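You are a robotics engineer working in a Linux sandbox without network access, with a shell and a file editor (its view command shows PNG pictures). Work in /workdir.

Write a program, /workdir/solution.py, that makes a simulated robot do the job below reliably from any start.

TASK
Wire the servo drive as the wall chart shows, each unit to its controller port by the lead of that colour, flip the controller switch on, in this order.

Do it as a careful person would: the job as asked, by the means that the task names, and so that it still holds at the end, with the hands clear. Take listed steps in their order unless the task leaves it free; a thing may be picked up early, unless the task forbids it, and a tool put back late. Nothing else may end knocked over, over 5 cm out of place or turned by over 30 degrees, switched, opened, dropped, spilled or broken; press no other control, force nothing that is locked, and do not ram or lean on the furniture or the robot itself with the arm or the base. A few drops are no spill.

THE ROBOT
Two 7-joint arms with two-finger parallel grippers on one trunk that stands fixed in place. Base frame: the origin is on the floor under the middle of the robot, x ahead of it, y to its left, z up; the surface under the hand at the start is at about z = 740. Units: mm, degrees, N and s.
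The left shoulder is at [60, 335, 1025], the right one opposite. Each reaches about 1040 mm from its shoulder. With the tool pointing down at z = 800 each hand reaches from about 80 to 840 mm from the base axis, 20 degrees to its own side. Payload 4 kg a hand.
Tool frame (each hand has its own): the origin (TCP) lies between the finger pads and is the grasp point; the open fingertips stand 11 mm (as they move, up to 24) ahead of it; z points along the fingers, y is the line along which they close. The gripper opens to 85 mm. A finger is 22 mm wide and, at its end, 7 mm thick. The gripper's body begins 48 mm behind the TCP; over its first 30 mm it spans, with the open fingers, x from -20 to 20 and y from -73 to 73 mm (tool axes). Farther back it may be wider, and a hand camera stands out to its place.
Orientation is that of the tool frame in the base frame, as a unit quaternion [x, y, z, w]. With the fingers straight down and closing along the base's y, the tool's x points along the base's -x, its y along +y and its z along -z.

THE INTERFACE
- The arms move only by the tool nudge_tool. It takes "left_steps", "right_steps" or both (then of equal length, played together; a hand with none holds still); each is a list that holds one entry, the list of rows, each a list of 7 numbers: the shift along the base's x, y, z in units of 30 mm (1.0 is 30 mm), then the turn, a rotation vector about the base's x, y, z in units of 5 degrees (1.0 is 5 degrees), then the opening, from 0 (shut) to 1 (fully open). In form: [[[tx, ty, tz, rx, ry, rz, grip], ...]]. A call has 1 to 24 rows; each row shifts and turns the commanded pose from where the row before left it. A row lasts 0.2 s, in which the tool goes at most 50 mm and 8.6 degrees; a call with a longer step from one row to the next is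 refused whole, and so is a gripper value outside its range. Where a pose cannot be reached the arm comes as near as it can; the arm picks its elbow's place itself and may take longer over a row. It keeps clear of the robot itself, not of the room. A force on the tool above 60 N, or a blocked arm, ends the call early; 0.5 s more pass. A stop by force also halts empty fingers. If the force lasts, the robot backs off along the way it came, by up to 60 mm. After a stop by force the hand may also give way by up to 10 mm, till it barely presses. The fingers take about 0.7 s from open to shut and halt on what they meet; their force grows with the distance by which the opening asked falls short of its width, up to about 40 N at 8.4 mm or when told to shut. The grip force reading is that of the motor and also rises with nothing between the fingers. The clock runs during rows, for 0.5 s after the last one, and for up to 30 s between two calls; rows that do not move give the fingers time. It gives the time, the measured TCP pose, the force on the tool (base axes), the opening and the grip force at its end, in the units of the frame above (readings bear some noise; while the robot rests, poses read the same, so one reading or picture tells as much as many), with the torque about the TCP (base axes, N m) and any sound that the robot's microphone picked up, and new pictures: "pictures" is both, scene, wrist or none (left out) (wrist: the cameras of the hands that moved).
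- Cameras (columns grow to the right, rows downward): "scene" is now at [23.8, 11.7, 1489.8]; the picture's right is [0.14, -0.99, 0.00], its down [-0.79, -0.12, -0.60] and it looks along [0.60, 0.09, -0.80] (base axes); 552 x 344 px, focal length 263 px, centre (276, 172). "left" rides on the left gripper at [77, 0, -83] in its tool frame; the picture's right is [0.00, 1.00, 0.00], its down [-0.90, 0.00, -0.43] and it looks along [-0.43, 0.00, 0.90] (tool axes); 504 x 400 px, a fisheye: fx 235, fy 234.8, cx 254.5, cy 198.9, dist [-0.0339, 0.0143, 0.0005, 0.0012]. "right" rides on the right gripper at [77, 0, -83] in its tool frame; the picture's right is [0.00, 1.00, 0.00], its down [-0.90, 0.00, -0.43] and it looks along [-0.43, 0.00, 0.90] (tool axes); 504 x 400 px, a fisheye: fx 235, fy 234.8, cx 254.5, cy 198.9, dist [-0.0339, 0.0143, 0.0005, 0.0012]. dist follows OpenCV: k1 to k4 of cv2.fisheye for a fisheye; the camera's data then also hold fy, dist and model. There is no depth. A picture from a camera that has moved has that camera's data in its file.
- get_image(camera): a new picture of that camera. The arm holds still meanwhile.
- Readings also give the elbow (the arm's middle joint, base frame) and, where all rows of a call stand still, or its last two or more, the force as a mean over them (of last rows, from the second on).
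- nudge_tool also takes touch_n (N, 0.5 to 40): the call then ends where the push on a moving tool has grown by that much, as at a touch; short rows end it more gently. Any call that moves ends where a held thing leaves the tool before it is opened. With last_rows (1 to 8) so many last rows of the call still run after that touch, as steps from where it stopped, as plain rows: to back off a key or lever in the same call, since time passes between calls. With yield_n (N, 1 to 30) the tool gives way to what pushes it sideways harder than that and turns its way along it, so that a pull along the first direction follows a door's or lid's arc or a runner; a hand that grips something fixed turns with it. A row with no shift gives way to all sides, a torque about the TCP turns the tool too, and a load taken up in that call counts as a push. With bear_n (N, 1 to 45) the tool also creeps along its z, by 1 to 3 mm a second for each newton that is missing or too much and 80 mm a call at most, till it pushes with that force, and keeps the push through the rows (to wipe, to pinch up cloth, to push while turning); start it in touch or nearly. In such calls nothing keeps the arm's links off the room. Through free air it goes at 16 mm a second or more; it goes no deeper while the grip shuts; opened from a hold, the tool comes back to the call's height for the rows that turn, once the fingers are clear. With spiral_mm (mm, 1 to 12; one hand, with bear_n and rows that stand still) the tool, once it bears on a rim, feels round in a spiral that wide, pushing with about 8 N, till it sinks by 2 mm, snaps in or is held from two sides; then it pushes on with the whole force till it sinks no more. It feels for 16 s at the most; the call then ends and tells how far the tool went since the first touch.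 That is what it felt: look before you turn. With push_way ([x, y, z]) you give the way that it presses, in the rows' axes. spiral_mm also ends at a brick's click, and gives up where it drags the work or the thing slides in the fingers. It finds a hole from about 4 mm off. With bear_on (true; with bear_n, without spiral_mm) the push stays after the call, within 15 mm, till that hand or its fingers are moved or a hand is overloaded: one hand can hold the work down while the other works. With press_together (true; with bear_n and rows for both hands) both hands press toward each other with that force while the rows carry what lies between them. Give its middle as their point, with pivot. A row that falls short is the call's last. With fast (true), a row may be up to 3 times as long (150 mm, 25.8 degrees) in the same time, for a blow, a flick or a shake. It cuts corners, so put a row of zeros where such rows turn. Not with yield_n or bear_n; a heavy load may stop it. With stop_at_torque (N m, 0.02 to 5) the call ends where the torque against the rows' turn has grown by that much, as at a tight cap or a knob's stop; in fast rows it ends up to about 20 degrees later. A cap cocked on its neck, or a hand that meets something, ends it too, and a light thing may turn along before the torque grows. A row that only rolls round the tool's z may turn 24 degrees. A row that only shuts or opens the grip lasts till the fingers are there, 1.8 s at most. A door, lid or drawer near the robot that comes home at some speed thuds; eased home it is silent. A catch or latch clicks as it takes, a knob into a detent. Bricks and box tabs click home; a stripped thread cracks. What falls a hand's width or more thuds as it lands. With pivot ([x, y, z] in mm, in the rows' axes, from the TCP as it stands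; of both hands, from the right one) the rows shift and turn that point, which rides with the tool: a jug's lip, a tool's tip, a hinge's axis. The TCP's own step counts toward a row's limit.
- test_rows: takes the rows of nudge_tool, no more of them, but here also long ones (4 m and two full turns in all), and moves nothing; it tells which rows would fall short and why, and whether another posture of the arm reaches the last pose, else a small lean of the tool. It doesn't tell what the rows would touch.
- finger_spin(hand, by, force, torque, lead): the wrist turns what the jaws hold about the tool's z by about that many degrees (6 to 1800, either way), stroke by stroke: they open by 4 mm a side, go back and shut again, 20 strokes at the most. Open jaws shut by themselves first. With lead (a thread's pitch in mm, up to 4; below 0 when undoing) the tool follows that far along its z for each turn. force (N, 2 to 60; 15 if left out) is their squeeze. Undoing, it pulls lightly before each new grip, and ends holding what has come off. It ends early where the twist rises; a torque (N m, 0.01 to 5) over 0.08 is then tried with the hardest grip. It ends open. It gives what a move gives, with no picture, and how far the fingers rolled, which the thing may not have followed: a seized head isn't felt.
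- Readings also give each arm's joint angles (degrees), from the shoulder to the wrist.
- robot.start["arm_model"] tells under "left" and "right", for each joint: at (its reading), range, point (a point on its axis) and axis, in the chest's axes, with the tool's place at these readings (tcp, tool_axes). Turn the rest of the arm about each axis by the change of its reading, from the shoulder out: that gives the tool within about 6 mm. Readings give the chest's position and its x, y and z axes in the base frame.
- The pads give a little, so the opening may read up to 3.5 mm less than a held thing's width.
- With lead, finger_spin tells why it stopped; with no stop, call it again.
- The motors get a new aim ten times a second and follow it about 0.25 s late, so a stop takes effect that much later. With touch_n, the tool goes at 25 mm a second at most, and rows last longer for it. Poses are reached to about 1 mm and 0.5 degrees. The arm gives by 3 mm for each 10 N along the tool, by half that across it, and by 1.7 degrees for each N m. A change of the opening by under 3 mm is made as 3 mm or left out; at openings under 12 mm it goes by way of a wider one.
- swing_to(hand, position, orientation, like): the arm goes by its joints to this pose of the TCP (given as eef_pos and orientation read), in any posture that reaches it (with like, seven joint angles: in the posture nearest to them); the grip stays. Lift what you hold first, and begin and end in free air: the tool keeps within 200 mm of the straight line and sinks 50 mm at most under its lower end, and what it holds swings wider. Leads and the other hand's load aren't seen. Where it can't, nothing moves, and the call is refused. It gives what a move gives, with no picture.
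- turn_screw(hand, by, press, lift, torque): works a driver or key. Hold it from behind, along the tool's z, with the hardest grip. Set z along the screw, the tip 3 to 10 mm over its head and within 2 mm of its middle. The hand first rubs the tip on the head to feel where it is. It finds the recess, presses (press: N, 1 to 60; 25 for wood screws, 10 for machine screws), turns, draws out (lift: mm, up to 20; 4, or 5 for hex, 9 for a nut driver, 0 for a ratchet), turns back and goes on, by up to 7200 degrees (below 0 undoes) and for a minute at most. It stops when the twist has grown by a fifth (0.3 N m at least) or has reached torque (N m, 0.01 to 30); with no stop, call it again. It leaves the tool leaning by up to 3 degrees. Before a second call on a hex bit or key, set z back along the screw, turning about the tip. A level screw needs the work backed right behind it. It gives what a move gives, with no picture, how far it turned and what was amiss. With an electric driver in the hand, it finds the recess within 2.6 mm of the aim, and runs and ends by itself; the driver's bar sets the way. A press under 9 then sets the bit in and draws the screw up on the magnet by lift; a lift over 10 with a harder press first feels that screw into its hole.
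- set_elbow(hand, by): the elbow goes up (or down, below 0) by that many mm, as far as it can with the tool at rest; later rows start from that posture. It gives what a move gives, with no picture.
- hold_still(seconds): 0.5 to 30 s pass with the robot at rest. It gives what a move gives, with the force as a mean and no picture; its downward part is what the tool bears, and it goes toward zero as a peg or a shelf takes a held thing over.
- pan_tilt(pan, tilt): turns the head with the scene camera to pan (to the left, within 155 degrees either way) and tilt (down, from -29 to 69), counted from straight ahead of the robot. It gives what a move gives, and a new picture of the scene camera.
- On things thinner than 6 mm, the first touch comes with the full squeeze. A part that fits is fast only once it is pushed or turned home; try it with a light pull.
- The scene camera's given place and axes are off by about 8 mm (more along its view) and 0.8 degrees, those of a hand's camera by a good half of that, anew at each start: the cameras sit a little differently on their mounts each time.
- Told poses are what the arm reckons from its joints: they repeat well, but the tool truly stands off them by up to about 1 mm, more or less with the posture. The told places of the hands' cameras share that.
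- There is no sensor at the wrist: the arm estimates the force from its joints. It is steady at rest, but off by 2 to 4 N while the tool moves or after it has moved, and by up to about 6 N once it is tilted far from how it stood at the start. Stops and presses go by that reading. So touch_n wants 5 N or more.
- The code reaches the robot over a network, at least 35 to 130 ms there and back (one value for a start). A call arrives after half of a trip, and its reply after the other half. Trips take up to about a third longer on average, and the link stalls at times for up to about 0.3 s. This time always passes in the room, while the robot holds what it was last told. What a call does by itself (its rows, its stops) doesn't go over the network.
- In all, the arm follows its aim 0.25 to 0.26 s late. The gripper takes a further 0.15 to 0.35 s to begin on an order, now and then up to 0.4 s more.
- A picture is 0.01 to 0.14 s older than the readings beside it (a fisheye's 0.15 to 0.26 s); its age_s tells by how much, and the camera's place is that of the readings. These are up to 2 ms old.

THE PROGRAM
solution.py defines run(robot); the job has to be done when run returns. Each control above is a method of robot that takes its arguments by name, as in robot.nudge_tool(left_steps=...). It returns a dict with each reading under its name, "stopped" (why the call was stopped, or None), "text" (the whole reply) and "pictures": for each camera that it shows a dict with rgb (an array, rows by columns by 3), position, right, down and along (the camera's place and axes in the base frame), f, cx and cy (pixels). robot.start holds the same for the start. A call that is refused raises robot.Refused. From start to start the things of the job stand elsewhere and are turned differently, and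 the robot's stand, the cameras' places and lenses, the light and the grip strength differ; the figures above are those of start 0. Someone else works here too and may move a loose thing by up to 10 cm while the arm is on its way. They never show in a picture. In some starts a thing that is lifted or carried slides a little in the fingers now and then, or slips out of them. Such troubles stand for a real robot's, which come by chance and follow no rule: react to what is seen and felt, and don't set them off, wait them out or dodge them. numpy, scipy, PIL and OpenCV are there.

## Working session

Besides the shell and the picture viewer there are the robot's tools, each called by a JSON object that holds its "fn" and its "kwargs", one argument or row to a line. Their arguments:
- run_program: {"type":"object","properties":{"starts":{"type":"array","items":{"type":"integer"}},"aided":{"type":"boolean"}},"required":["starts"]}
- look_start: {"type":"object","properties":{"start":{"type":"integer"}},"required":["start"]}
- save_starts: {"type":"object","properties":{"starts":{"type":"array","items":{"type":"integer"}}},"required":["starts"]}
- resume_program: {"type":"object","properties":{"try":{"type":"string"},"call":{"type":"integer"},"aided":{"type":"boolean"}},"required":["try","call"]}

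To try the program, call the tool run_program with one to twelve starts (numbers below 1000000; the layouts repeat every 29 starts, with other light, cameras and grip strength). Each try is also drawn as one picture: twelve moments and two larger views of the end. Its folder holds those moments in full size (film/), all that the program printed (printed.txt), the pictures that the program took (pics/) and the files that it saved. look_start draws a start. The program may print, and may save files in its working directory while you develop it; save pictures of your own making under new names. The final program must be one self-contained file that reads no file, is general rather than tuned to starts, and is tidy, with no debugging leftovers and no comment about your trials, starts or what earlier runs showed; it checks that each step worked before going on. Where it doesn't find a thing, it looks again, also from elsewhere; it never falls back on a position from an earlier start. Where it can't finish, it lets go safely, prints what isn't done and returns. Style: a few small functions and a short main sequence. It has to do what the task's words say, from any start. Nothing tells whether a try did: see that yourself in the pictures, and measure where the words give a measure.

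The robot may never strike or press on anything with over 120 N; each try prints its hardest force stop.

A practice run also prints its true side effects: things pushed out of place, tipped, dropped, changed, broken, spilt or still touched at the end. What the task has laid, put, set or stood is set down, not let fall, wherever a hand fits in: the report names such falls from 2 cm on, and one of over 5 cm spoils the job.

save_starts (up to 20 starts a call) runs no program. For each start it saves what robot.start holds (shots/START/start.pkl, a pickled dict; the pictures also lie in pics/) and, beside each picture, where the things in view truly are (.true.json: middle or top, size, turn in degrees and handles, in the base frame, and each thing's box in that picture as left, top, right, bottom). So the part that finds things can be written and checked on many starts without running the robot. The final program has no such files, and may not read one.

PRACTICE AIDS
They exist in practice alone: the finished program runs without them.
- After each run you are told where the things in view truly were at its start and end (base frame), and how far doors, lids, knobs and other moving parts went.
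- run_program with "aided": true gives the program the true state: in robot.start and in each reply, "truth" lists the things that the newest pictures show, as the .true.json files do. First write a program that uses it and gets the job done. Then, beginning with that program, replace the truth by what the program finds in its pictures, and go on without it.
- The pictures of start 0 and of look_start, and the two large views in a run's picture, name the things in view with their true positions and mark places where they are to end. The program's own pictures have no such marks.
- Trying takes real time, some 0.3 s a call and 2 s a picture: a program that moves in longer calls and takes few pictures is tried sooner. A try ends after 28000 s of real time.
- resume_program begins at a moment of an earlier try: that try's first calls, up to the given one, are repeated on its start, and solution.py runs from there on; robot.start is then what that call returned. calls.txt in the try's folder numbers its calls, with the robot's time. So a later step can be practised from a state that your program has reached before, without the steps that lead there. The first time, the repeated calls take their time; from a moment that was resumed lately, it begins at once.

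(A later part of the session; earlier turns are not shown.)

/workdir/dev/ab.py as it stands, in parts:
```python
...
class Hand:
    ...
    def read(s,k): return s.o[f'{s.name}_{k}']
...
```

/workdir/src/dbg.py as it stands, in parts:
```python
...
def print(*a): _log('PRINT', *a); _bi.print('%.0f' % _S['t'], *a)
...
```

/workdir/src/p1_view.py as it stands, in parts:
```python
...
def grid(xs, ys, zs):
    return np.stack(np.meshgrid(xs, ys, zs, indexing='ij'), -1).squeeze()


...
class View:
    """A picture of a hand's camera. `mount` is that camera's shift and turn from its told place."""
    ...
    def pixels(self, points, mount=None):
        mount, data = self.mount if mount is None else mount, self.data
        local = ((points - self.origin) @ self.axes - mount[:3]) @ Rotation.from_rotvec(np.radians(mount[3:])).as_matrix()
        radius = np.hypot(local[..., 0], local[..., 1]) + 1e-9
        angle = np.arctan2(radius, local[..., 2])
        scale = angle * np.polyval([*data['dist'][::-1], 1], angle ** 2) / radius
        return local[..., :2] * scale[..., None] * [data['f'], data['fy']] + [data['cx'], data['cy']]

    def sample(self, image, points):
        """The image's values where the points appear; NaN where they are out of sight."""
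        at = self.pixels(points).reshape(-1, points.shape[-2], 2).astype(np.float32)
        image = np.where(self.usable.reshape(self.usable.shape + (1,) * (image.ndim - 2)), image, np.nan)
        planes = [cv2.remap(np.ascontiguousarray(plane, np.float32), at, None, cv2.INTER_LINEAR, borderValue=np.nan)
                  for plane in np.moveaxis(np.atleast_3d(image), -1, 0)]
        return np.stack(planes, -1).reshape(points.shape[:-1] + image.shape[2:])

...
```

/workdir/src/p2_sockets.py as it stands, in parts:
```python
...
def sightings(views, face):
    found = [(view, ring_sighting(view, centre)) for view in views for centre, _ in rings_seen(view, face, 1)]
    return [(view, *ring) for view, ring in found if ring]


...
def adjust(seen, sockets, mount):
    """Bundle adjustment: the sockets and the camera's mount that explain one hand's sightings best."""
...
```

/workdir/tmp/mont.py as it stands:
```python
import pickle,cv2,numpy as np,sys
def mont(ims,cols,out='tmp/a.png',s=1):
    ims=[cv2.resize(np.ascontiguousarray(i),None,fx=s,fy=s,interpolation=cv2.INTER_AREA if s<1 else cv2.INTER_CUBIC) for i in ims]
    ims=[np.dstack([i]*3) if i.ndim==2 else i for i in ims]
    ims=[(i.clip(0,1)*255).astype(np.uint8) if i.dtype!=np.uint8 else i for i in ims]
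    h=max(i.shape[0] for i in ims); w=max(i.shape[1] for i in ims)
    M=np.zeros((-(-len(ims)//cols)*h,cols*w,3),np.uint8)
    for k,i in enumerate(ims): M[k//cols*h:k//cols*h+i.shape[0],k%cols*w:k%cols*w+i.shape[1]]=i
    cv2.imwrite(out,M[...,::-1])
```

View /workdir/tmp/a.png

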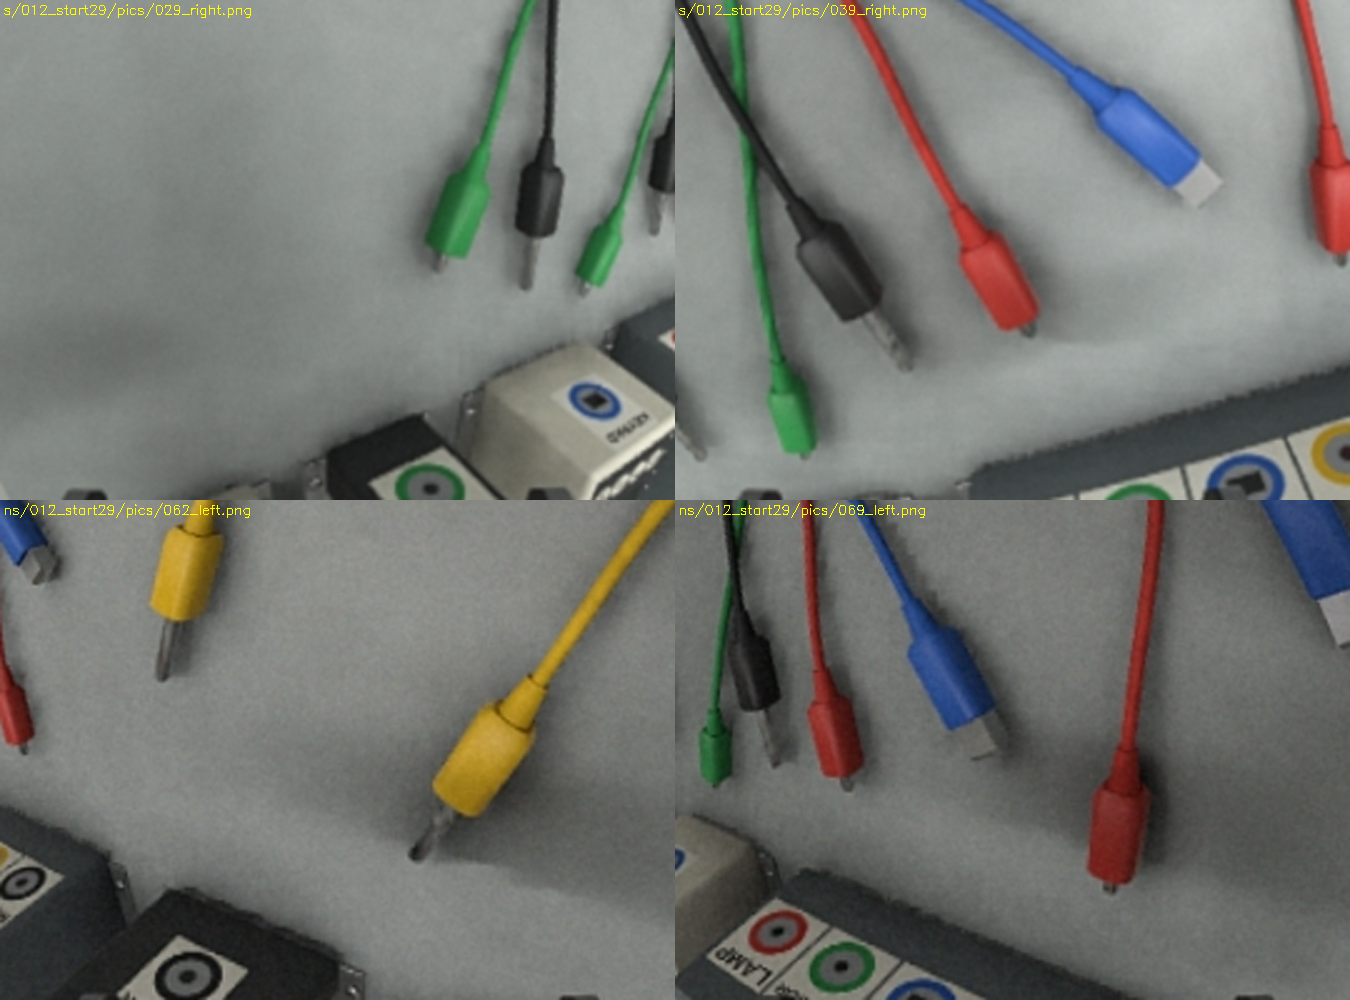

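View /workdir/tmp/b.png

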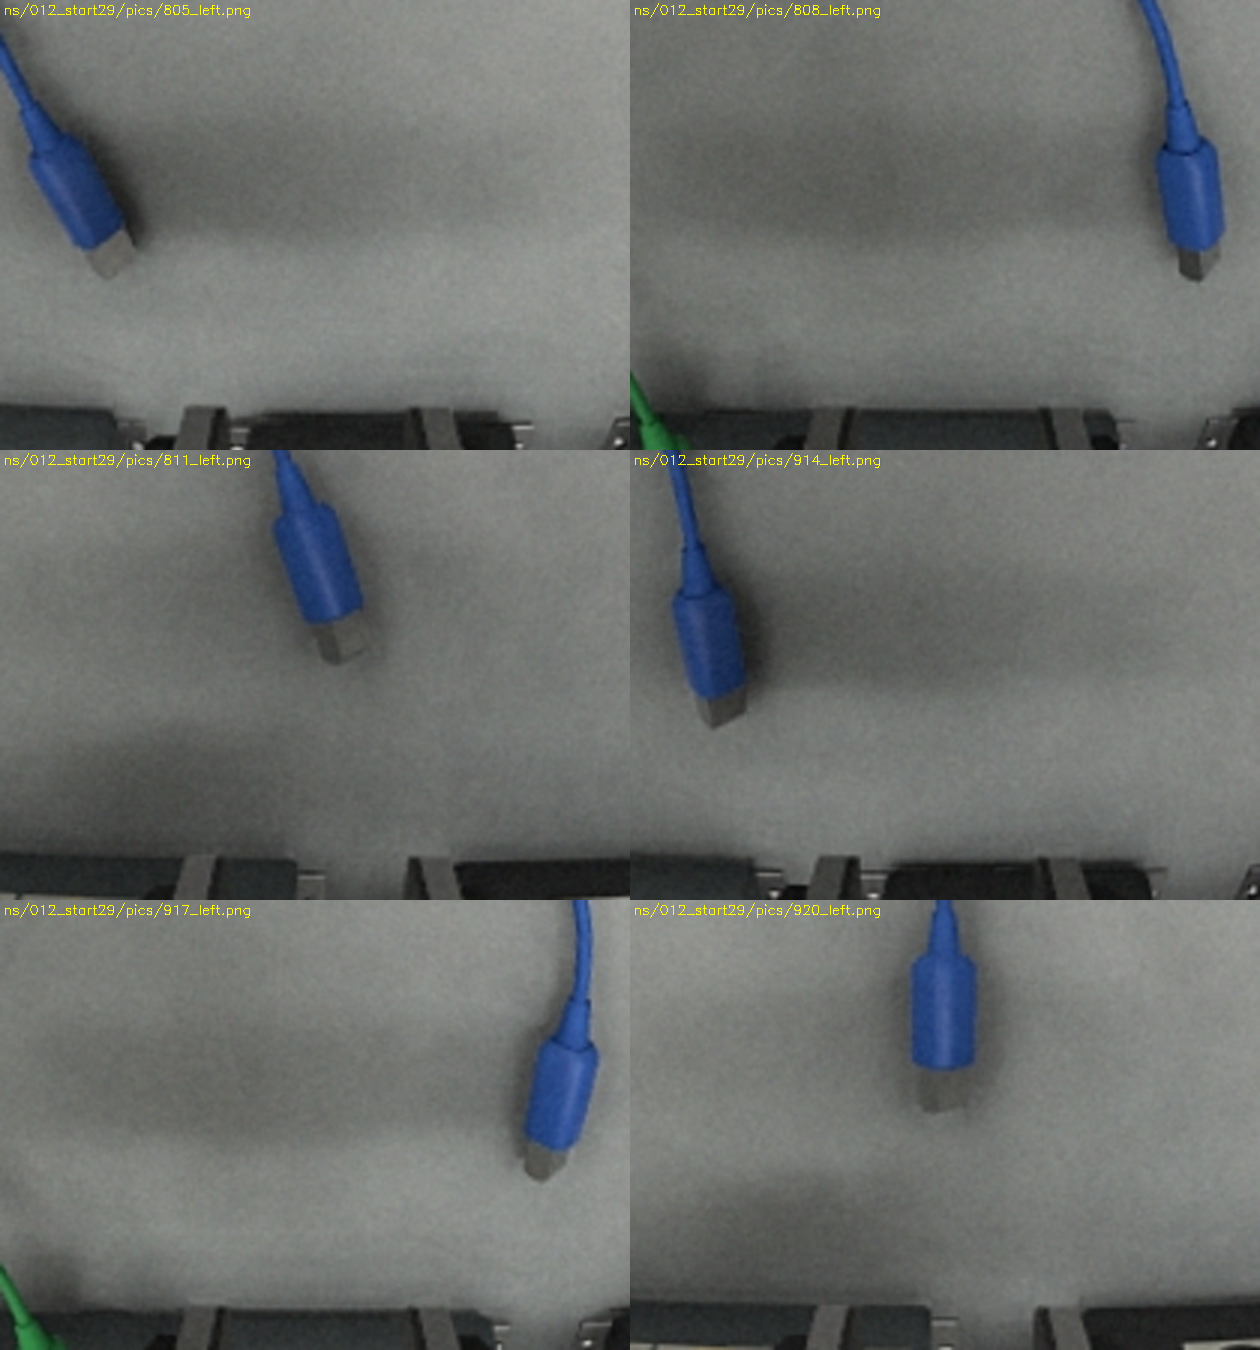

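```bash
cd /workdir && cat tmp/lay.py; ls tmp; ls dev; python3 - <<'E'
import json,glob,numpy as np
for s in range(29):
    d=json.load(open(f'shots/{s}/pics/000_scene.true.json'))
    d=d if isinstance(d,list) else d['things']
    sw=[t for t in d if 'switch' in t['name']]
    sw=np.array(sw[0]['centre']) if sw else None
    if sw is None: print(s,'nosw'); continue
    out=f'{s:2d} sw {sw[0]:.0f} {sw[1]:4.0f} |'
    for c in ('green','black','red','blue','yellow'):
        p=sorted([t for t in d if t['name']==c+' plug'],key=lambda t:t['centre'][1])
        out+=f' {c[:3]} '+' '.join(f"{t['centre'][0]-sw[0]+32:4.0f},{t['centre'][1]-sw[1]:4.0f}" for t in p)+(f" {p[0]['yaw']+90:3.0f}" if p else '')+' |'
    print(out)
E
```

```text
import json,numpy as np,cv2
COL={'red':(0,0,220),'green':(0,160,0),'blue':(220,60,0),'yellow':(0,190,230),'black':(0,0,0)}
W,H,k=400,200,0.38
M=np.full((8*H,4*W,3),255,np.uint8)
for s in range(29):
    seen=set(); L=[]
    for c in ['scene','left','right']:
        for t in json.load(open(f'shots/{s}/pics/000_{c}.true.json'))['things']:
            kk=(t['name'],tuple(t['centre']))
            if kk not in seen: seen.add(kk); L.append(t)
    sw=[t for t in L if 'switch' in t['name']]
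    if not sw: print(s,'nosw'); continue
    sw=sw[0]['pivot']; ox,oy=s%4*W,s//4*H
    P=lambda x,y:(int(ox+W/2+10-y*k),int(oy+10+(700-x)*k))
    cv2.rectangle(M,(ox,oy),(ox+W,oy+H),(200,200,200))
    for t in L:
        c=COL.get(t['name'].split()[0])
        if 'plug' in t['name']:
            y=np.radians(t['yaw']+90); u=np.array([np.cos(y),np.sin(y)])*t['size'][2]/2; p=np.array(t['centre'][:2])
            cv2.line(M,P(*(p-u)),P(*(p+u)),c,4,cv2.LINE_AA)
        elif 'lead' in t['name']:
            cv2.polylines(M,[np.array([P(*q[:2]) for q in t['corners']])],True,c,1,cv2.LINE_AA)
    for c,ys in {'red':(-310,-20),'green':(-228,20),'blue':(-123,60),'yellow':(397,100),'black':(262,140)}.items():
        for y in ys: cv2.circle(M,P(sw[0]-32,sw[1]+y),4,COL[c],-1)
    cv2.putText(M,str(s),(ox+3,oy+H-5),0,.5,(0,0,0))
cv2.imwrite('tmp/a.png',M)
a.png
b.png
c.png
c1.py
fix0.pkl
lay.py
mont.py
mounts.pkl
r1.py
r2.py
r3.py
stat.py
t1.py
t2.py
t3.py
t4.py
up.py
ab.py
aided.py
base.py
cam.py
e1.py
e2.py
e3.py
kin.py
 0 sw 715  -40 | gre  -96,-198  -58, -94 -20 | bla  -86,-152  -95, -44   1 | red  -83,   0  -77, 114   6 | blu -113,  56 -170, 152  31 | yel -139, 247  -96, 349 -23 |
 1 sw 715   60 | gre -139,-305 -183,-204  24 | bla  -55,-154  -70, -45   8 | red -112,  -6 -110, 104  -1 | blu -158,  65 -151, 175  -1 | yel -208, 334 -146, 425 -34 |
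 2 sw 665  -90 | gre  -90,-343  -52,-240 -21 | bla  -95,-168  -67, -62 -15 | red  -82,   7  -86, 117   2 | blu -174,  36 -183, 145   2 | yel -183, 319 -130, 415 -29 |
 3 sw 665 -140 | gre -140,-299 -165,-192  13 | bla  -72,-149  -97, -42  13 | red -112, -94 -112,  16   0 | blu -149,  78 -150, 188   1 | yel -106, 259 -107, 369   1 |
 4 sw 715  -40 | gre -237,-222 -207,-116 -15 | bla  -91,-142 -117, -35  14 | red -106,  47  -50, 141 -31 | blu -198,  87 -151, 187 -25 | yel -139, 315 -162, 422  12 |
 5 sw 665  -90 | gre -127,-318 -109,-210  -9 | bla  -87,-156  -89, -45   1 | red -103,  11 -116, 120   7 | blu -133,  63 -101, 173 -11 | yel -155, 218 -151, 328  -2 |
 6 sw 665  -40 | gre -127,-203  -82,-102 -22 | bla  -59,-145  -72, -36   2 | red -119,  11  -98, 119 -11 | blu -117,  68  -65, 166 -25 | yel -191, 335 -152, 438 -21 |
 7 sw 715  -40 | gre -153,-250 -161,-140   4 | bla  -80,-149  -70, -39  -5 | red  -56, -93  -54,  15  -1 | blu  -78,  73 -130, 163  26 | yel  -96, 322 -124, 428  15 |
 8 sw 665  -40 | gre  -87,-212  -50,-108 -16 | bla -110,-147 -107, -37  -5 | red -103,   1  -97, 111  -3 | blu -143,  57  -81, 159 -31 | yel  -91, 309 -145, 405  29 |
 9 sw 715   60 | gre  -93,-224  -78,-116  -7 | bla  -65,-172 -109, -62  12 | red  -90,  22  -75, 131  -7 | blu -177,  96 -179, 206   3 | yel  -73, 371 -137, 460  35 |
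10 sw 665  -40 | gre -143,-224 -193,-126  27 | bla  -98, -55 -140,  46  22 | red  -85, 100  -89, 210   2 | blu -223,  66 -154, 152 -39 | yel  -56, 277  -67, 387   6 |
11 sw 715   10 | gre -167,-205 -136, -99 -16 | bla -101,-151 -106, -41   1 | red  -86,   7  -73, 116  -7 | blu -153,  71 -186, 176  17 | yel  -58, 381  -55, 491  -2 |
12 sw 715   10 | gre -177,-311 -184,-201   4 | bla -105,-157  -86, -49 -10 | red  -49,  85  -42, 195  -3 | blu -159, 179 -112, 279 -25 | yel -102, 369  -75, 476 -14 |
13 sw 665  -90 | gre  -94,-198  -44, -93 -16 | bla  -63,-166  -60, -56 -10 | red  -68,  92  -59, 201  -5 | blu -130, 172  -98, 277 -16 | yel -121, 325 -107, 434  -7 |
14 sw 715  -90 | gre -125,-335  -83,-233 -21 | bla -102,-161 -115, -51   5 | red  -72,  -5  -48, 103 -13 | blu -133, 156 -135, 266   1 | yel -134, 362  -87, 462 -25 |
15 sw 715   60 | gre  -50,-309  -98,-210  25 | bla -154, -42 -139,  67  -8 | red  -65,  -5  -50, 104  -8 | blu -104, 174 -136, 279  17 | yel  -77, 374  -51, 481 -14 |
16 sw 715 -140 | gre -173,-198 -234,-106  34 | bla  -60,-154 -102, -53  22 | red  -77,  17  -76, 121 -11 | blu  -90, 166  -92, 278  12 | yel -135, 341  -79, 436 -31 |
17 sw 665  -40 | gre -213,-218 -231,-110   9 | bla  -87,-149  -87, -38  -1 | red -158, -85  -96,  10 -29 | blu  -94, 186 -160, 274  35 | yel  -85, 367  -64, 475 -11 |
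18 sw 615   10 | gre -114,-345 -120,-235   3 | bla  -96,-166  -90, -59   4 | red  -84,-115 -117,  -9  14 | blu -134, 179 -145, 288   6 | yel  -76, 343 -140, 432  36 |
19 sw 715  -40 | gre -157,-325 -136,-217 -11 | bla -142,-130  -89, -35 -31 | red  -52, -90  -49,  22  -3 | blu -149,  66 -162, 172  -1 | yel  -67, 237  -90, 344  12 |
20 sw 665   10 | gre -200,-221 -156,-122 -25 | bla -122,-171 -115, -61  -4 | red  -90,   7  -83, 117  -4 | blu  -95,  76  -66, 182 -15 | yel -189, 219 -174, 328  -8 |
21 sw 715  -40 | gre -161,-308 -137,-201 -14 | bla  -66,-147  -91, -40  13 | red -119,  23  -58, 115 -34 | blu -168, 146 -131, 250 -19 | yel  -69, 362  -90, 471  11 |
22 sw 715  -90 | gre  -97,-326 -119,-218  11 | bla -106,-170 -123, -62   9 | red  -63,  50  -69, 160   3 | blu -207,  85 -202, 195  -2 | yel  -63, 273  -73, 383   5 |
23 sw 715   60 | gre -196,-206 -213, -95  10 | bla -123,-148 -112, -39  -6 | red  -61, -97 -102,  15   8 | blu  -49, 169 -113, 258  36 | yel -160, 333 -172, 442   6 |
24 sw 615   60 | gre -153,-315 -125,-223 -21 | bla  -69,-172  -65, -62  -8 | red  -88, -10  -96, 100   4 | blu -191,  37 -220, 144  19 | yel -131, 347  -99, 452 -17 |
25 sw 615 -140 | gre -222,-281 -168,-186 -33 | bla  -74,-168  -63, -55 -11 | red  -70,-116  -90,  -3  14 | blu  -87, 160  -68, 269  -8 | yel  -55, 217 -122, 323  11 |
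26 sw 665  -40 | gre  -54,-196  -51, -86  -2 | bla -145,-151 -116, -38  -9 | red  -82,   8 -109, 115  15 | blu -151, 163 -116, 267 -19 | yel  -73, 346  -62, 456  -6 |
27 sw 615   10 | gre  -56,-338  -99,-237  23 | bla  -66,-177  -97, -72  16 | red  -54,  49  -66, 158   6 | blu -142,  78 -137, 188  -3 | yel -130, 310 -169, 413  21 |
28 sw 715  -90 | gre -103,-315  -52,-218 -28 | bla  -55,-138  -57, -28   0 | red -124,  30  -65, 123 -32 | blu -191, 146 -140, 241 -30 | yel -126, 307 -133, 419   8 |
```

```bash
cd /workdir && cat tmp/t4.py | head -50; ls runs/009_start33; cat runs/012_start29/pics/078_left.json; grep -n 'get_image' runs/012_start29/calls.txt | head -40 | tr '\n' ';'
```

```text
import sys,glob,pickle,time
exec(''.join(open(f'src/{n}.py').read() for n in('p1_view','p2_sockets','p3_leads')))
np.set_printoptions(precision=2,suppress=True,linewidth=200)
MM=pickle.load(open('tmp/mounts.pkl','rb')); D=[]
for f in sorted(glob.glob('runs/009*/log.pkl')):
    sw,P,L=pickle.load(open(f,'rb')); M=MM[f]
    T=[l for l in L if l[0].startswith('plug') and l[1]=='left']
    for k in range(0,len(T),3):
        V=[View(l[2],M[l[1]]) for l in T[k:k+3]]; at=T[k][3][0]-[0,60,110]
        for q in P:
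            if np.linalg.norm(q[1]-at)<130 and all(np.isfinite(v.sample(v.shares,q[1]+25*np.array([X,-X,Y,-Y]))).all() for v in V): D.append((V,q))
print(len(D))
for ch,rk,rl,fk,g in((3,.6,12.5,.75,0),(3,.6,11.5,1,0),(2,.6,11.5,1,0),(3,.6,11,1,.4),(3.5,.6,11,1,.4),(3,.55,10.5,1,.7)):
    def plug_parts(colour):
        half, round_ = WIDTH[colour] / 2+g, np.linspace(0, 2 * np.pi, 8, endpoint=False)
        outline = [(a * u, b * v) for a, b in ((half, half - ch), (half - ch, half)) for u in (-1, 1) for v in (-1, 1)]
        body = [(x, y * k, z * k) for x, k in ((-15, rk), (-rl, 1), (12.5, 1), (15, fk)) for y, z in outline]
        sleeve = [(x, r * np.cos(a), r * np.sin(a)) for x, r in ((-27, 3+g), (-14, 4.2+g)) for a in round_]
        return np.array(body), np.array(sleeve)
    E=[]
    for V,q in D:
        p,m=fit_plug(V,Plug(q[0],q[1]+[2,-2,3],q[2]+8,0)); E.append([*(p.centre-q[1]),p.yaw-q[2],p.pitch,m])
    print(ch,rk,rl,fk,g,np.median(E,0),np.std(E,0),np.min(E,0)[-1])
print([(q[0],round(e[4],1)) for (V,q),e in zip(D,E) if q[0]=='black'])
calls.txt
film
film.png
log.pkl
log.txt
pics
printed.txt
solution.py
{"position": [366.3, 33.8, 999.4], "right": [0.0032, 1.0, 0.0013], "down": [0.9012, -0.0035, 0.4336], "along": [0.4336, -0.0002, -0.9012], "f": 235.0, "cx": 254.5, "cy": 198.9, "fy": 234.8, "dist": [-0.0339, 0.0143, 0.0005, 0.0012], "model": "fisheye", "age_s": 0.245}7:7 30.8 s get_image;10:10 33.6 s get_image;14:14 38.1 s get_image;17:17 41.7 s get_image;20:20 49.4 s get_image;23:23 52.0 s get_image;26:26 54.6 s get_image;29:29 57.1 s get_image;32:32 59.7 s get_image;35:35 62.1 s get_image;38:38 65.1 s get_image;42:42 74.1 s get_image;45:45 76.6 s get_image;48:48 79.3 s get_image;51:51 81.8 s get_image;54:54 84.6 s get_image;57:57 87.0 s get_image;60:60 90.0 s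 get_image;65:65 98.6 s get_image;68:68 100.9 s get_image;71:71 103.3 s get_image;74:74 105.7 s get_image;77:77 108.1 s get_image;80:80 110.5 s get_image;85:85 118.1 s get_image;88:88 120.5 s get_image;91:91 122.8 s get_image;94:94 125.1 s get_image;97:97 127.5 s get_image;101:101 139.1 s get_image;104:104 141.1 s get_image;107:107 143.1 s get_image;123:123 177.1 s get_image;126:126 179.5 s get_image;129:129 181.8 s get_image;132:132 184.2 s get_image;135:135 186.6 s get_image;138:138 188.9 s get_image;142:142 194.4 s get_image;145:145 196.7 s get_image;
```

```bash
cd /workdir && cat > tmp/rp.py <<'E'
import glob,json,re,pickle,sys,os,time
sys.path.insert(0,'tmp')
from mont import mont
exec(''.join(open(f).read() for f in sorted(glob.glob('src/p[1-6]*.py'))))
np.set_printoptions(precision=1,suppress=True,linewidth=200)
def load_run(d):
    """call number -> View"""
    M={m[0]:np.array(eval(m[1])) for m in re.findall(r'MOUNT (\w+) (\[.*?\])',open(d+'/log.txt').read())}
    calls=[int(l.split()[0]) for l in open(d+'/calls.txt') if 'get_image' in l]
    fs=sorted((f for f in glob.glob(d+'/pics/*.png') if not os.path.basename(f).startswith('000')),key=lambda f:int(os.path.basename(f).split('_')[0]))
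    def get(c):
        f=fs[calls.index(c)]; p=json.load(open(f[:-3]+'json')); p['rgb']=cv2.imread(f)[...,::-1]
        v=View(p,M.get(f.split('_')[-1][:-4],np.zeros(6))); v.file=f; return v
    return calls,get
def mosaic(views,x0,x1,y0,y1,z=744,step=1.0):
    P=grid(np.arange(x1,x0,-step),np.arange(y1,y0,-step),z)
    best=np.full(P.shape[:2],1e9); im=np.zeros(P.shape,np.float32)
    for v in views:
        s=v.sample(v.rgb,P); d=np.linalg.norm(P-v.origin,axis=-1); d[np.isnan(s[...,0])]=1e10
        s=s/np.nanmedian(s.reshape(-1,3),0)*170
        m=d<best; im[m]=s[m]; best[m]=d[m]
    return im.clip(0,255).astype(np.uint8)
E
python3 - <<'E'
exec(open('tmp/rp.py').read())
MM=pickle.load(open('tmp/mounts.pkl','rb')); ims=[]
for f in sorted(glob.glob('runs/009*/log.pkl')):
    sw,P,L=pickle.load(open(f,'rb')); M=MM[f]
    print(f,set(l[0] for l in L))
    V=[View(l[2],M[l[1]]) for l in L if l[0].startswith(('surv','scan','top'))]
    if V: ims.append(mosaic(V,sw[0]-32-380,sw[0]-32,sw[1]-400,sw[1]+330))
if ims: mont(ims,2)
E
```

```text
runs/009_start29/log.pkl {'plug blue', 'far', 'plug red', 'plug yellow', 'cal', 'plug green', 'map'}
runs/009_start33/log.pkl {'plug blue', 'far', 'plug yellow', 'cal', 'plug green', 'map'}
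runs/009_start35/log.pkl {'plug blue', 'far', 'plug red', 'plug yellow', 'cal', 'plug green', 'map'}
runs/009_start42/log.pkl {'plug blue', 'far', 'plug yellow', 'cal', 'plug green', 'map'}
runs/009_start52/log.pkl {'plug blue', 'far', 'plug red', 'plug yellow', 'cal', 'plug green', 'map'}
runs/009_start54/log.pkl {'plug black', 'far', 'plug yellow', 'cal', 'plug green', 'map'}
```

```bash
cd /workdir && python3 - <<'E'
exec(open('tmp/rp.py').read())
MM=pickle.load(open('tmp/mounts.pkl','rb')); ims=[]
for f in sorted(glob.glob('runs/009*/log.pkl')):
    sw,P,L=pickle.load(open(f,'rb')); M=MM[f]
    V=[View(l[2],M[l[1]]) for l in L if l[0]=='map']
    ims.append(mosaic(V,sw[0]-32-420,sw[0]-32,sw[1]-400,sw[1]+330))
mont(ims,2)
E
```

```text
(no output)
```

View /workdir/tmp/a.png

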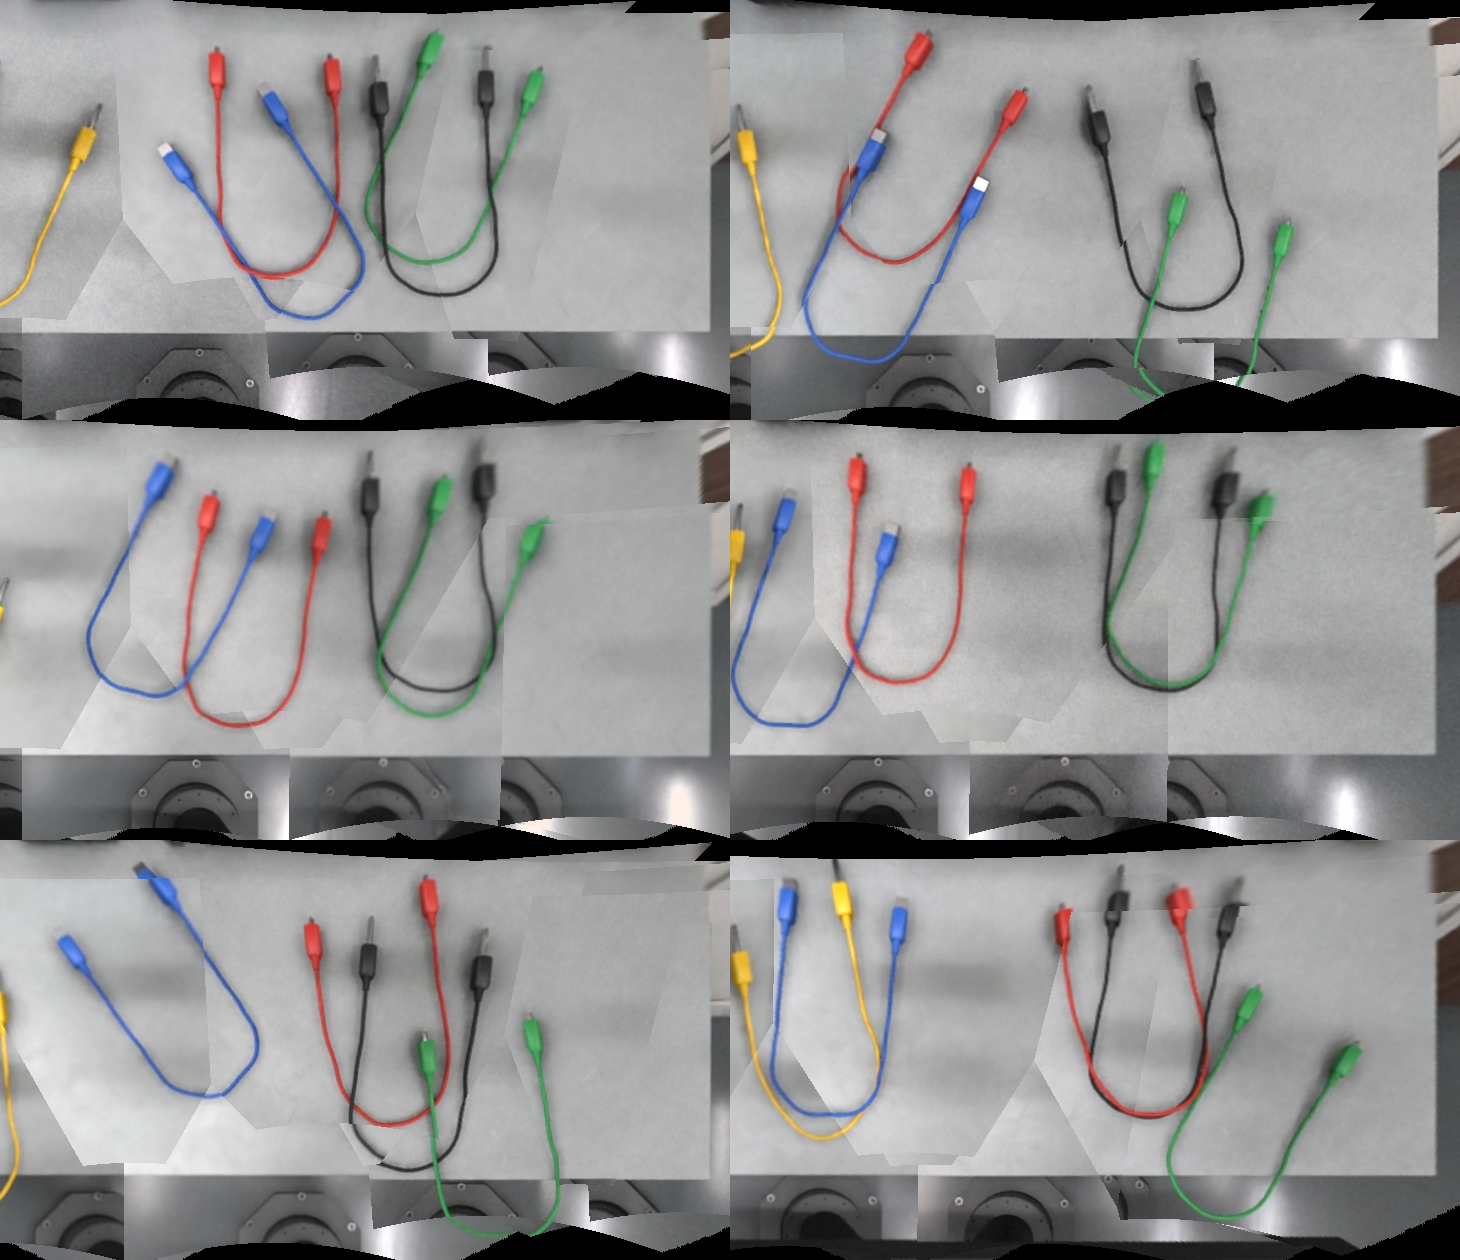

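```bash
cd /workdir && python3 - <<'E'
exec(open('tmp/rp.py').read())
ims=[]
for f in sorted(glob.glob('runs/009*/log.pkl'))[:2]:
    sw,P,L=pickle.load(open(f,'rb'))
    for h in ('left','right'):
        A=[l[2]['rgb'] for l in L if l[0] in('far','cal') and l[1]==h]
        ims.append(np.percentile(np.array(A),85,axis=0).astype(np.uint8)[190:400,90:420])
mont(ims,2,s=2)
print(L[0][0],L[0][1],L[0][2].keys(),L[0][3:], sw)
E
cat tmp/t1.py | head -40
```

```text
far left dict_keys(['position', 'right', 'down', 'along', 'f', 'cx', 'cy', 'fy', 'dist', 'model', 'age_s', 'rgb']) ((array([428.5, 300.4, 969.9]), array([[-0.8, -0. ,  0.6],
       [-0. ,  1. ,  0. ],
       [-0.6, -0. , -0.8]])), [{'name': 'black lead', 'centre': [451.0, -160.0, 743.0], 'corners': [[388.0, -128.0, 742.0], [401.0, -212.0, 742.0], [559.0, -190.0, 748.0], [533.0, -83.0, 748.0]], 'top_z': 748.0}, {'name': 'black plug', 'centre': [566.0, -75.0, 748.0], 'size': [16.0, 16.0, 72.0], 'yaw': -76.0, 'tilt': 90, 'foot_top_z': [740.0, 756.0]}, {'name': 'black plug', 'centre': [592.0, -182.0, 748.0], 'size': [16.0, 16.0, 72.0], 'yaw': -76.0, 'tilt': 90, 'foot_top_z': [740.0, 756.0]}, {'name': 'yellow lead', 'centre': [403.0, 301.0, 743.0], 'corners': [[331.0, 324.0, 742.0], [352.0, 251.0, 742.0], [511.0, 268.0, 748.0], [488.0, 375.0, 748.0]], 'top_z': 748.0}, {'name': 'yellow plug', 'centre': [521.0, 382.0, 748.0], 'size': [16.0, 16.0, 72.0], 'yaw': -78.0, 'tilt': 90, 'foot_top_z': [740.0, 756.0]}, {'name': 'yellow plug', 'centre': [544.0, 275.0, 748.0], 'size': [16.0, 16.0, 72.0], 'yaw': -78.0, 'tilt': 90, 'foot_top_z': [740.0, 756.0]}, {'name': 'blue lead', 'centre': [396.0, 150.0, 744.0], 'corners': [[323.0, 140.0, 741.0], [462.0, 58.0, 747.0], [509.0, 158.0, 748.0], [354.0, 210.0, 742.0]], 'top_z': 748.0},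 {'name': 'blue plug', 'centre': [532.0, 147.0, 748.0], 'size': [15.0, 15.0, 55.0], 'yaw': -116.0, 'tilt': 89, 'foot_top_z': [740.0, 755.0]}, {'name': 'blue plug', 'centre': [485.0, 47.0, 747.0], 'size': [15.0, 15.0, 55.0], 'yaw': -115.0, 'tilt': 90, 'foot_top_z': [740.0, 755.0]}, {'name': 'green lead', 'centre': [344.0, -176.0, 738.0], 'corners': [[277.0, -202.0, 727.0], [423.0, -255.0, 747.0], [453.0, -150.0, 748.0], [305.0, -118.0, 732.0]], 'top_z': 748.0}, {'name': 'green plug', 'centre': [476.0, -156.0, 748.0], 'size': [15.0, 15.0, 52.0], 'yaw': -105.0, 'tilt': 89, 'foot_top_z': [740.0, 755.0]}, {'name': 'green plug', 'centre': [446.0, -262.0, 747.0], 'size': [15.0, 15.0, 52.0], 'yaw': -105.0, 'tilt': 90, 'foot_top_z': [740.0, 755.0]}, {'name': 'red lead', 'centre': [500.0, 116.0, 743.0], 'corners': [[427.0, 118.0, 742.0], [557.0, 19.0, 747.0], [613.0, 113.0, 747.0], [458.0, 179.0, 742.0]], 'top_z': 747.0}, {'name': 'red plug', 'centre': [633.0, 101.0, 747.0], 'size': [15.0, 15.0, 52.0], 'yaw': -121.0, 'tilt': 90, 'foot_top_z': [740.0, 755.0]}, {'name': 'red plug', 'centre': [577.0, 7.0, 747.0], 'size': [15.0, 15.0, 52.0], 'yaw': -121.0, 'tilt': 90, 'foot_top_z': [740.0, 755.0]}, {'name': 'controller switch', 'centre': [715.0, -40.0, 848.0], 'handles': [[715.0, -40.0, 853.0]], 'moves': 'turns', 'axis': [0.0, 0.0, -1.0], 'pivot': [715.0, -40.0, 838.0], 'now': 0.0, 'shut_open': [0.0, 90.0]}], 85.2) [715. -40. 838.]
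import sys,glob,pickle,time; 
exec(open('src/p1_view.py').read()+open('src/p2_sockets.py').read())
np.set_printoptions(precision=1,suppress=True,linewidth=200)
TRUE=np.array([[-230,20],[-311,-20],[-124,60],[140,260],[100,395]])
out={}
for f in sorted(glob.glob('runs/009*/log.pkl')):
    sw,P,L=pickle.load(open(f,'rb')); t=time.time()
    M={h:np.zeros(6) for h in('left','right')}
    V={h:[(l[0],View(l[2],M[h])) for l in L if l[1]==h and l[0] in('far','cal')] for h in M}
    far=[v for h in M for t_,v in V[h] if t_=='far']
    face=find_face(far); seen=sightings(far,face); S=pair_sockets(seen)
    print(f[9:16],face-sw[0]+32,len(seen),None if S is None else (S[...,1]-sw[1]-TRUE).ravel(),time.time()-t)
    for h in M:
        S1=S
        for k in range(2):
            seen=sightings([v for _,v in V[h]],S1[0,0,0]); S1,M[h][:]=adjust(seen,S1,M[h])
        print('  ',h,len(V[h]),len(seen),M[h],'x,z',S1[0,0,[0,2]]-[sw[0]-32,786],(S1[...,1]-sw[1]-TRUE).ravel(),round(time.time()-t))
    out[f]=M
pickle.dump(out,open('tmp/mounts.pkl','wb'))
```

View /workdir/tmp/a.png

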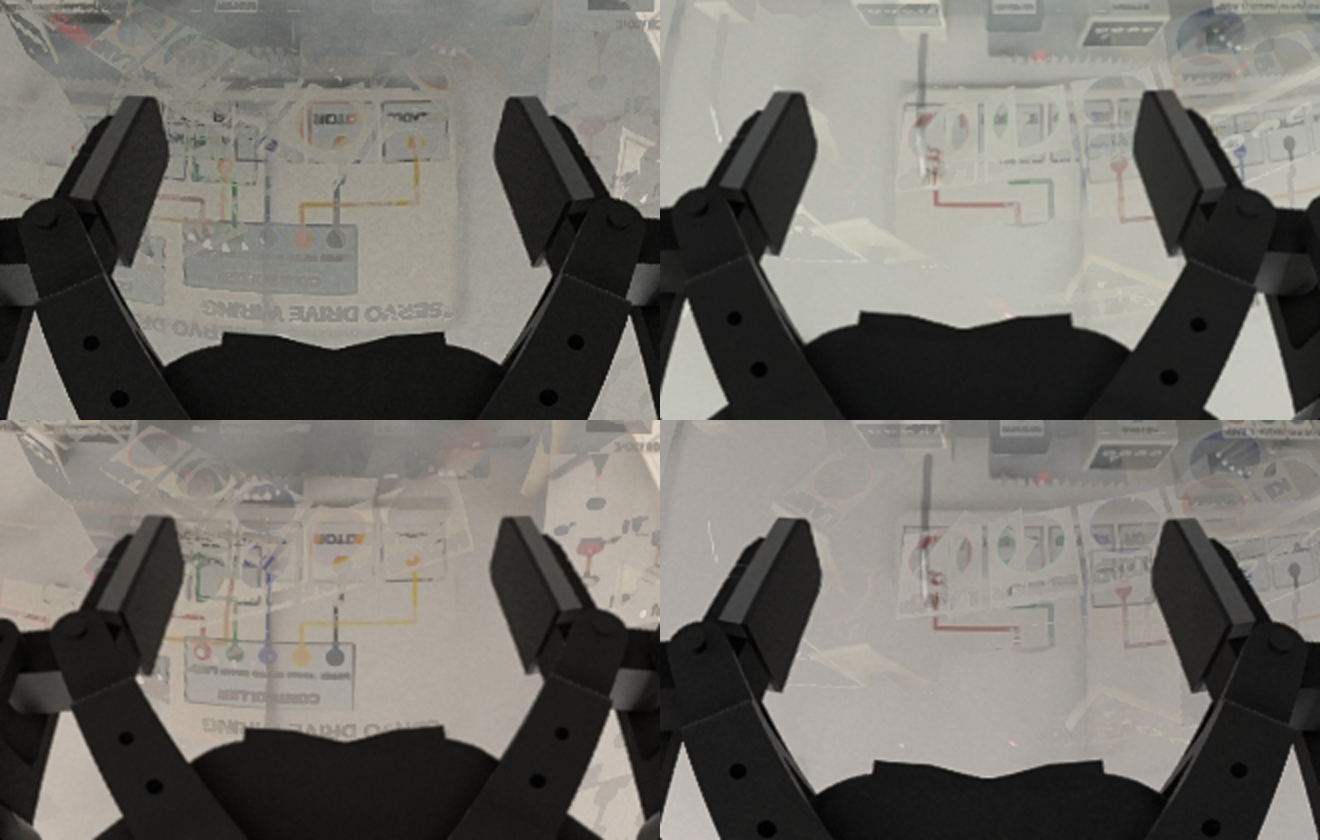

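```bash
cd /workdir && cat > tmp/f1.py <<'E'
exec(open('tmp/rp.py').read())
np.set_printoptions(precision=2,suppress=True,linewidth=200)
TRUE=np.array([[-230,20],[-312,-20],[-124,60],[140,260],[100,395]])
D=[]
for f in sorted(glob.glob('runs/009*/log.pkl')):
    sw,P,L=pickle.load(open(f,'rb'))
    for h in('left','right'): D.append((f[9:16]+h[0],sw,[l[2] for l in L if l[1]==h and l[0] in('far','cal')]))
for d,sw,last in (('runs/012_start29',(715,-40),60),('runs/012_start43',(715,-90),88)):
    calls,get=load_run(d); V=[get(c) for c in calls if c<=last]
    for h in('left','right'): D.append((d[9:]+h[0]+'B',sw,[v.data for v in V if h in v.file]))
out=[]
for name,sw,pics in D:
    M=np.zeros(6); V=[View(p,M) for p in pics]
    T=np.stack(np.broadcast_arrays(sw[0]-32.,TRUE+sw[1],786.),-1); S=T.copy()
    for k in range(2):
        seen=sightings(V,S[0,0,0]); S,M[:]=adjust(seen,S,M)
    out.append((name,T,V,seen,S,M))
pickle.dump([(n,T,[v.data for v in V],S,M) for n,T,V,seen,S,M in out],open('tmp/cal.pkl','wb'))
E
time python3 tmp/f1.py; cat > tmp/f2.py <<'E'
exec(open('tmp/rp.py').read())
np.set_printoptions(precision=2,suppress=True,linewidth=200)
AX=np.array([[0,1,0],[-.9013,0,-.4333],[-.4333,0,.9013]])
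for n,T,pics,S,M in pickle.load(open('tmp/cal.pkl','rb')):
    p=dict(pics[0],position=[77,0,-83],right=AX[0],down=AX[1],along=AX[2]); v=View(p,M)
    g=np.percentile([q['rgb'].mean(2) for q in pics],85,axis=0)
    r=[]
    for s in(-1,1):
        for pts,d in ((grid(np.arange(-7,7.1),s*42.5,11),-s*Y),(grid(-11,s*42.5,np.arange(-15,5.1)),-s*Y),(grid(11,s*np.arange(44,47.1),11),Z)):
            t=np.arange(-6,6,.05); at=v.pixels(pts[:,None]+t[:,None]*d)
            prof=ndimage.map_coordinates(g,[at[...,1],at[...,0]]).mean(0)
            r.append(t[ndimage.gaussian_filter1d(prof,6,order=1,mode='nearest').argmax()])
    e=(S-T).reshape(-1,3); own=(T.reshape(-1,3)[:,1]*(1 if 'l' in n[7:] else -1))>-100
    print(n,len(pics),np.array(r),'lat',round((r[0]+r[1]-r[3]-r[4])/4,2),'err',np.median(e[own],0))
E
python3 tmp/f2.py
```

```text
start29l 7 [-0.5  -0.15 -4.55 -0.35  0.35 -4.9 ] lat -0.16 err [ 0.41 -1.97 -0.13]
start29r 5 [ 0.75  0.9  -4.   -0.35 -0.3  -4.  ] lat 0.57 err [ 3.91 -0.68 -1.26]
start33l 7 [ 1.    0.4  -1.7  -0.55 -1.45 -1.5 ] lat 0.85 err [-1.38  0.83 -2.2 ]
start33r 5 [ 0.3 -0.6 -0.8 -0.7 -2.  -0.3] lat 0.6 err [-2.94 -1.82 -1.6 ]
start35l 7 [ 1.05  0.65 -2.6  -1.   -1.35 -2.9 ] lat 1.01 err [-1.06  0.9  -2.1 ]
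start35r 5 [-2.85  0.05  2.85 -4.2  -1.2   3.7 ] lat 0.65 err [-4.84  0.15  6.69]
start42l 7 [-0.05  0.1  -3.8  -0.8  -0.8  -3.8 ] lat 0.41 err [-0.16  0.09 -1.09]
start42r 5 [ 3.1   2.95 -3.75 -1.9  -2.1  -3.75] lat 2.51 err [ 0.42  0.28 -1.84]
start52l 9 [-0.25 -0.   -3.95 -0.9  -0.65 -4.  ] lat 0.32 err [-0.35 -0.99 -0.87]
start52r 5 [ 0.55  2.05 -5.7  -5.4  -3.95 -5.65] lat 2.99 err [-6.77 -0.67  0.67]
start54l 7 [-0.3  -0.   -3.85 -0.8  -0.6  -4.  ] lat 0.27 err [-0.76 -0.07 -0.58]
start54r 5 [ 0.75  1.75 -5.5  -2.55 -1.7  -5.65] lat 1.69 err [-2.13  0.88  1.14]
start29lB 9 [-0.8  -0.3  -4.65 -1.   -0.1  -5.1 ] lat 0.0 err [-0.2  -1.87 -0.12]
start29rB 9 [-0.2   0.55 -5.05 -0.65 -0.15 -5.1 ] lat 0.29 err [ 3.2  -1.51 -0.18]
start43lB 13 [-1.5  -0.85 -4.6   0.05  0.5  -4.8 ] lat -0.72 err [ 1.94 -1.41 -0.63]
start43rB 13 [-1.25 -0.1  -5.65 -0.9  -0.05 -5.5 ] lat -0.1 err [ 0.7  -1.57  1.24]
real	0m39.529s
user	0m38.476s
sys	0m1.120s
```

```bash
cd /workdir && for d in runs/010_start42 runs/010_start47 runs/010_start52 runs/010_start54 runs/011_start14 runs/008_start14; do echo $d; python3 - <<E
import glob,json
for f in sorted(glob.glob('$d/pics/*.json')):
    if 'scene' in f or 'true' in f: continue
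    p=json.load(open(f))
    if p['position'][2]<900: print(' ',f.split('/')[-1],p['position'],round(p['along'][2],2))
E
done 2>&1 | head -60
```

```text
runs/010_start42
runs/010_start47
runs/010_start52
runs/010_start54
runs/011_start14
runs/008_start14
```

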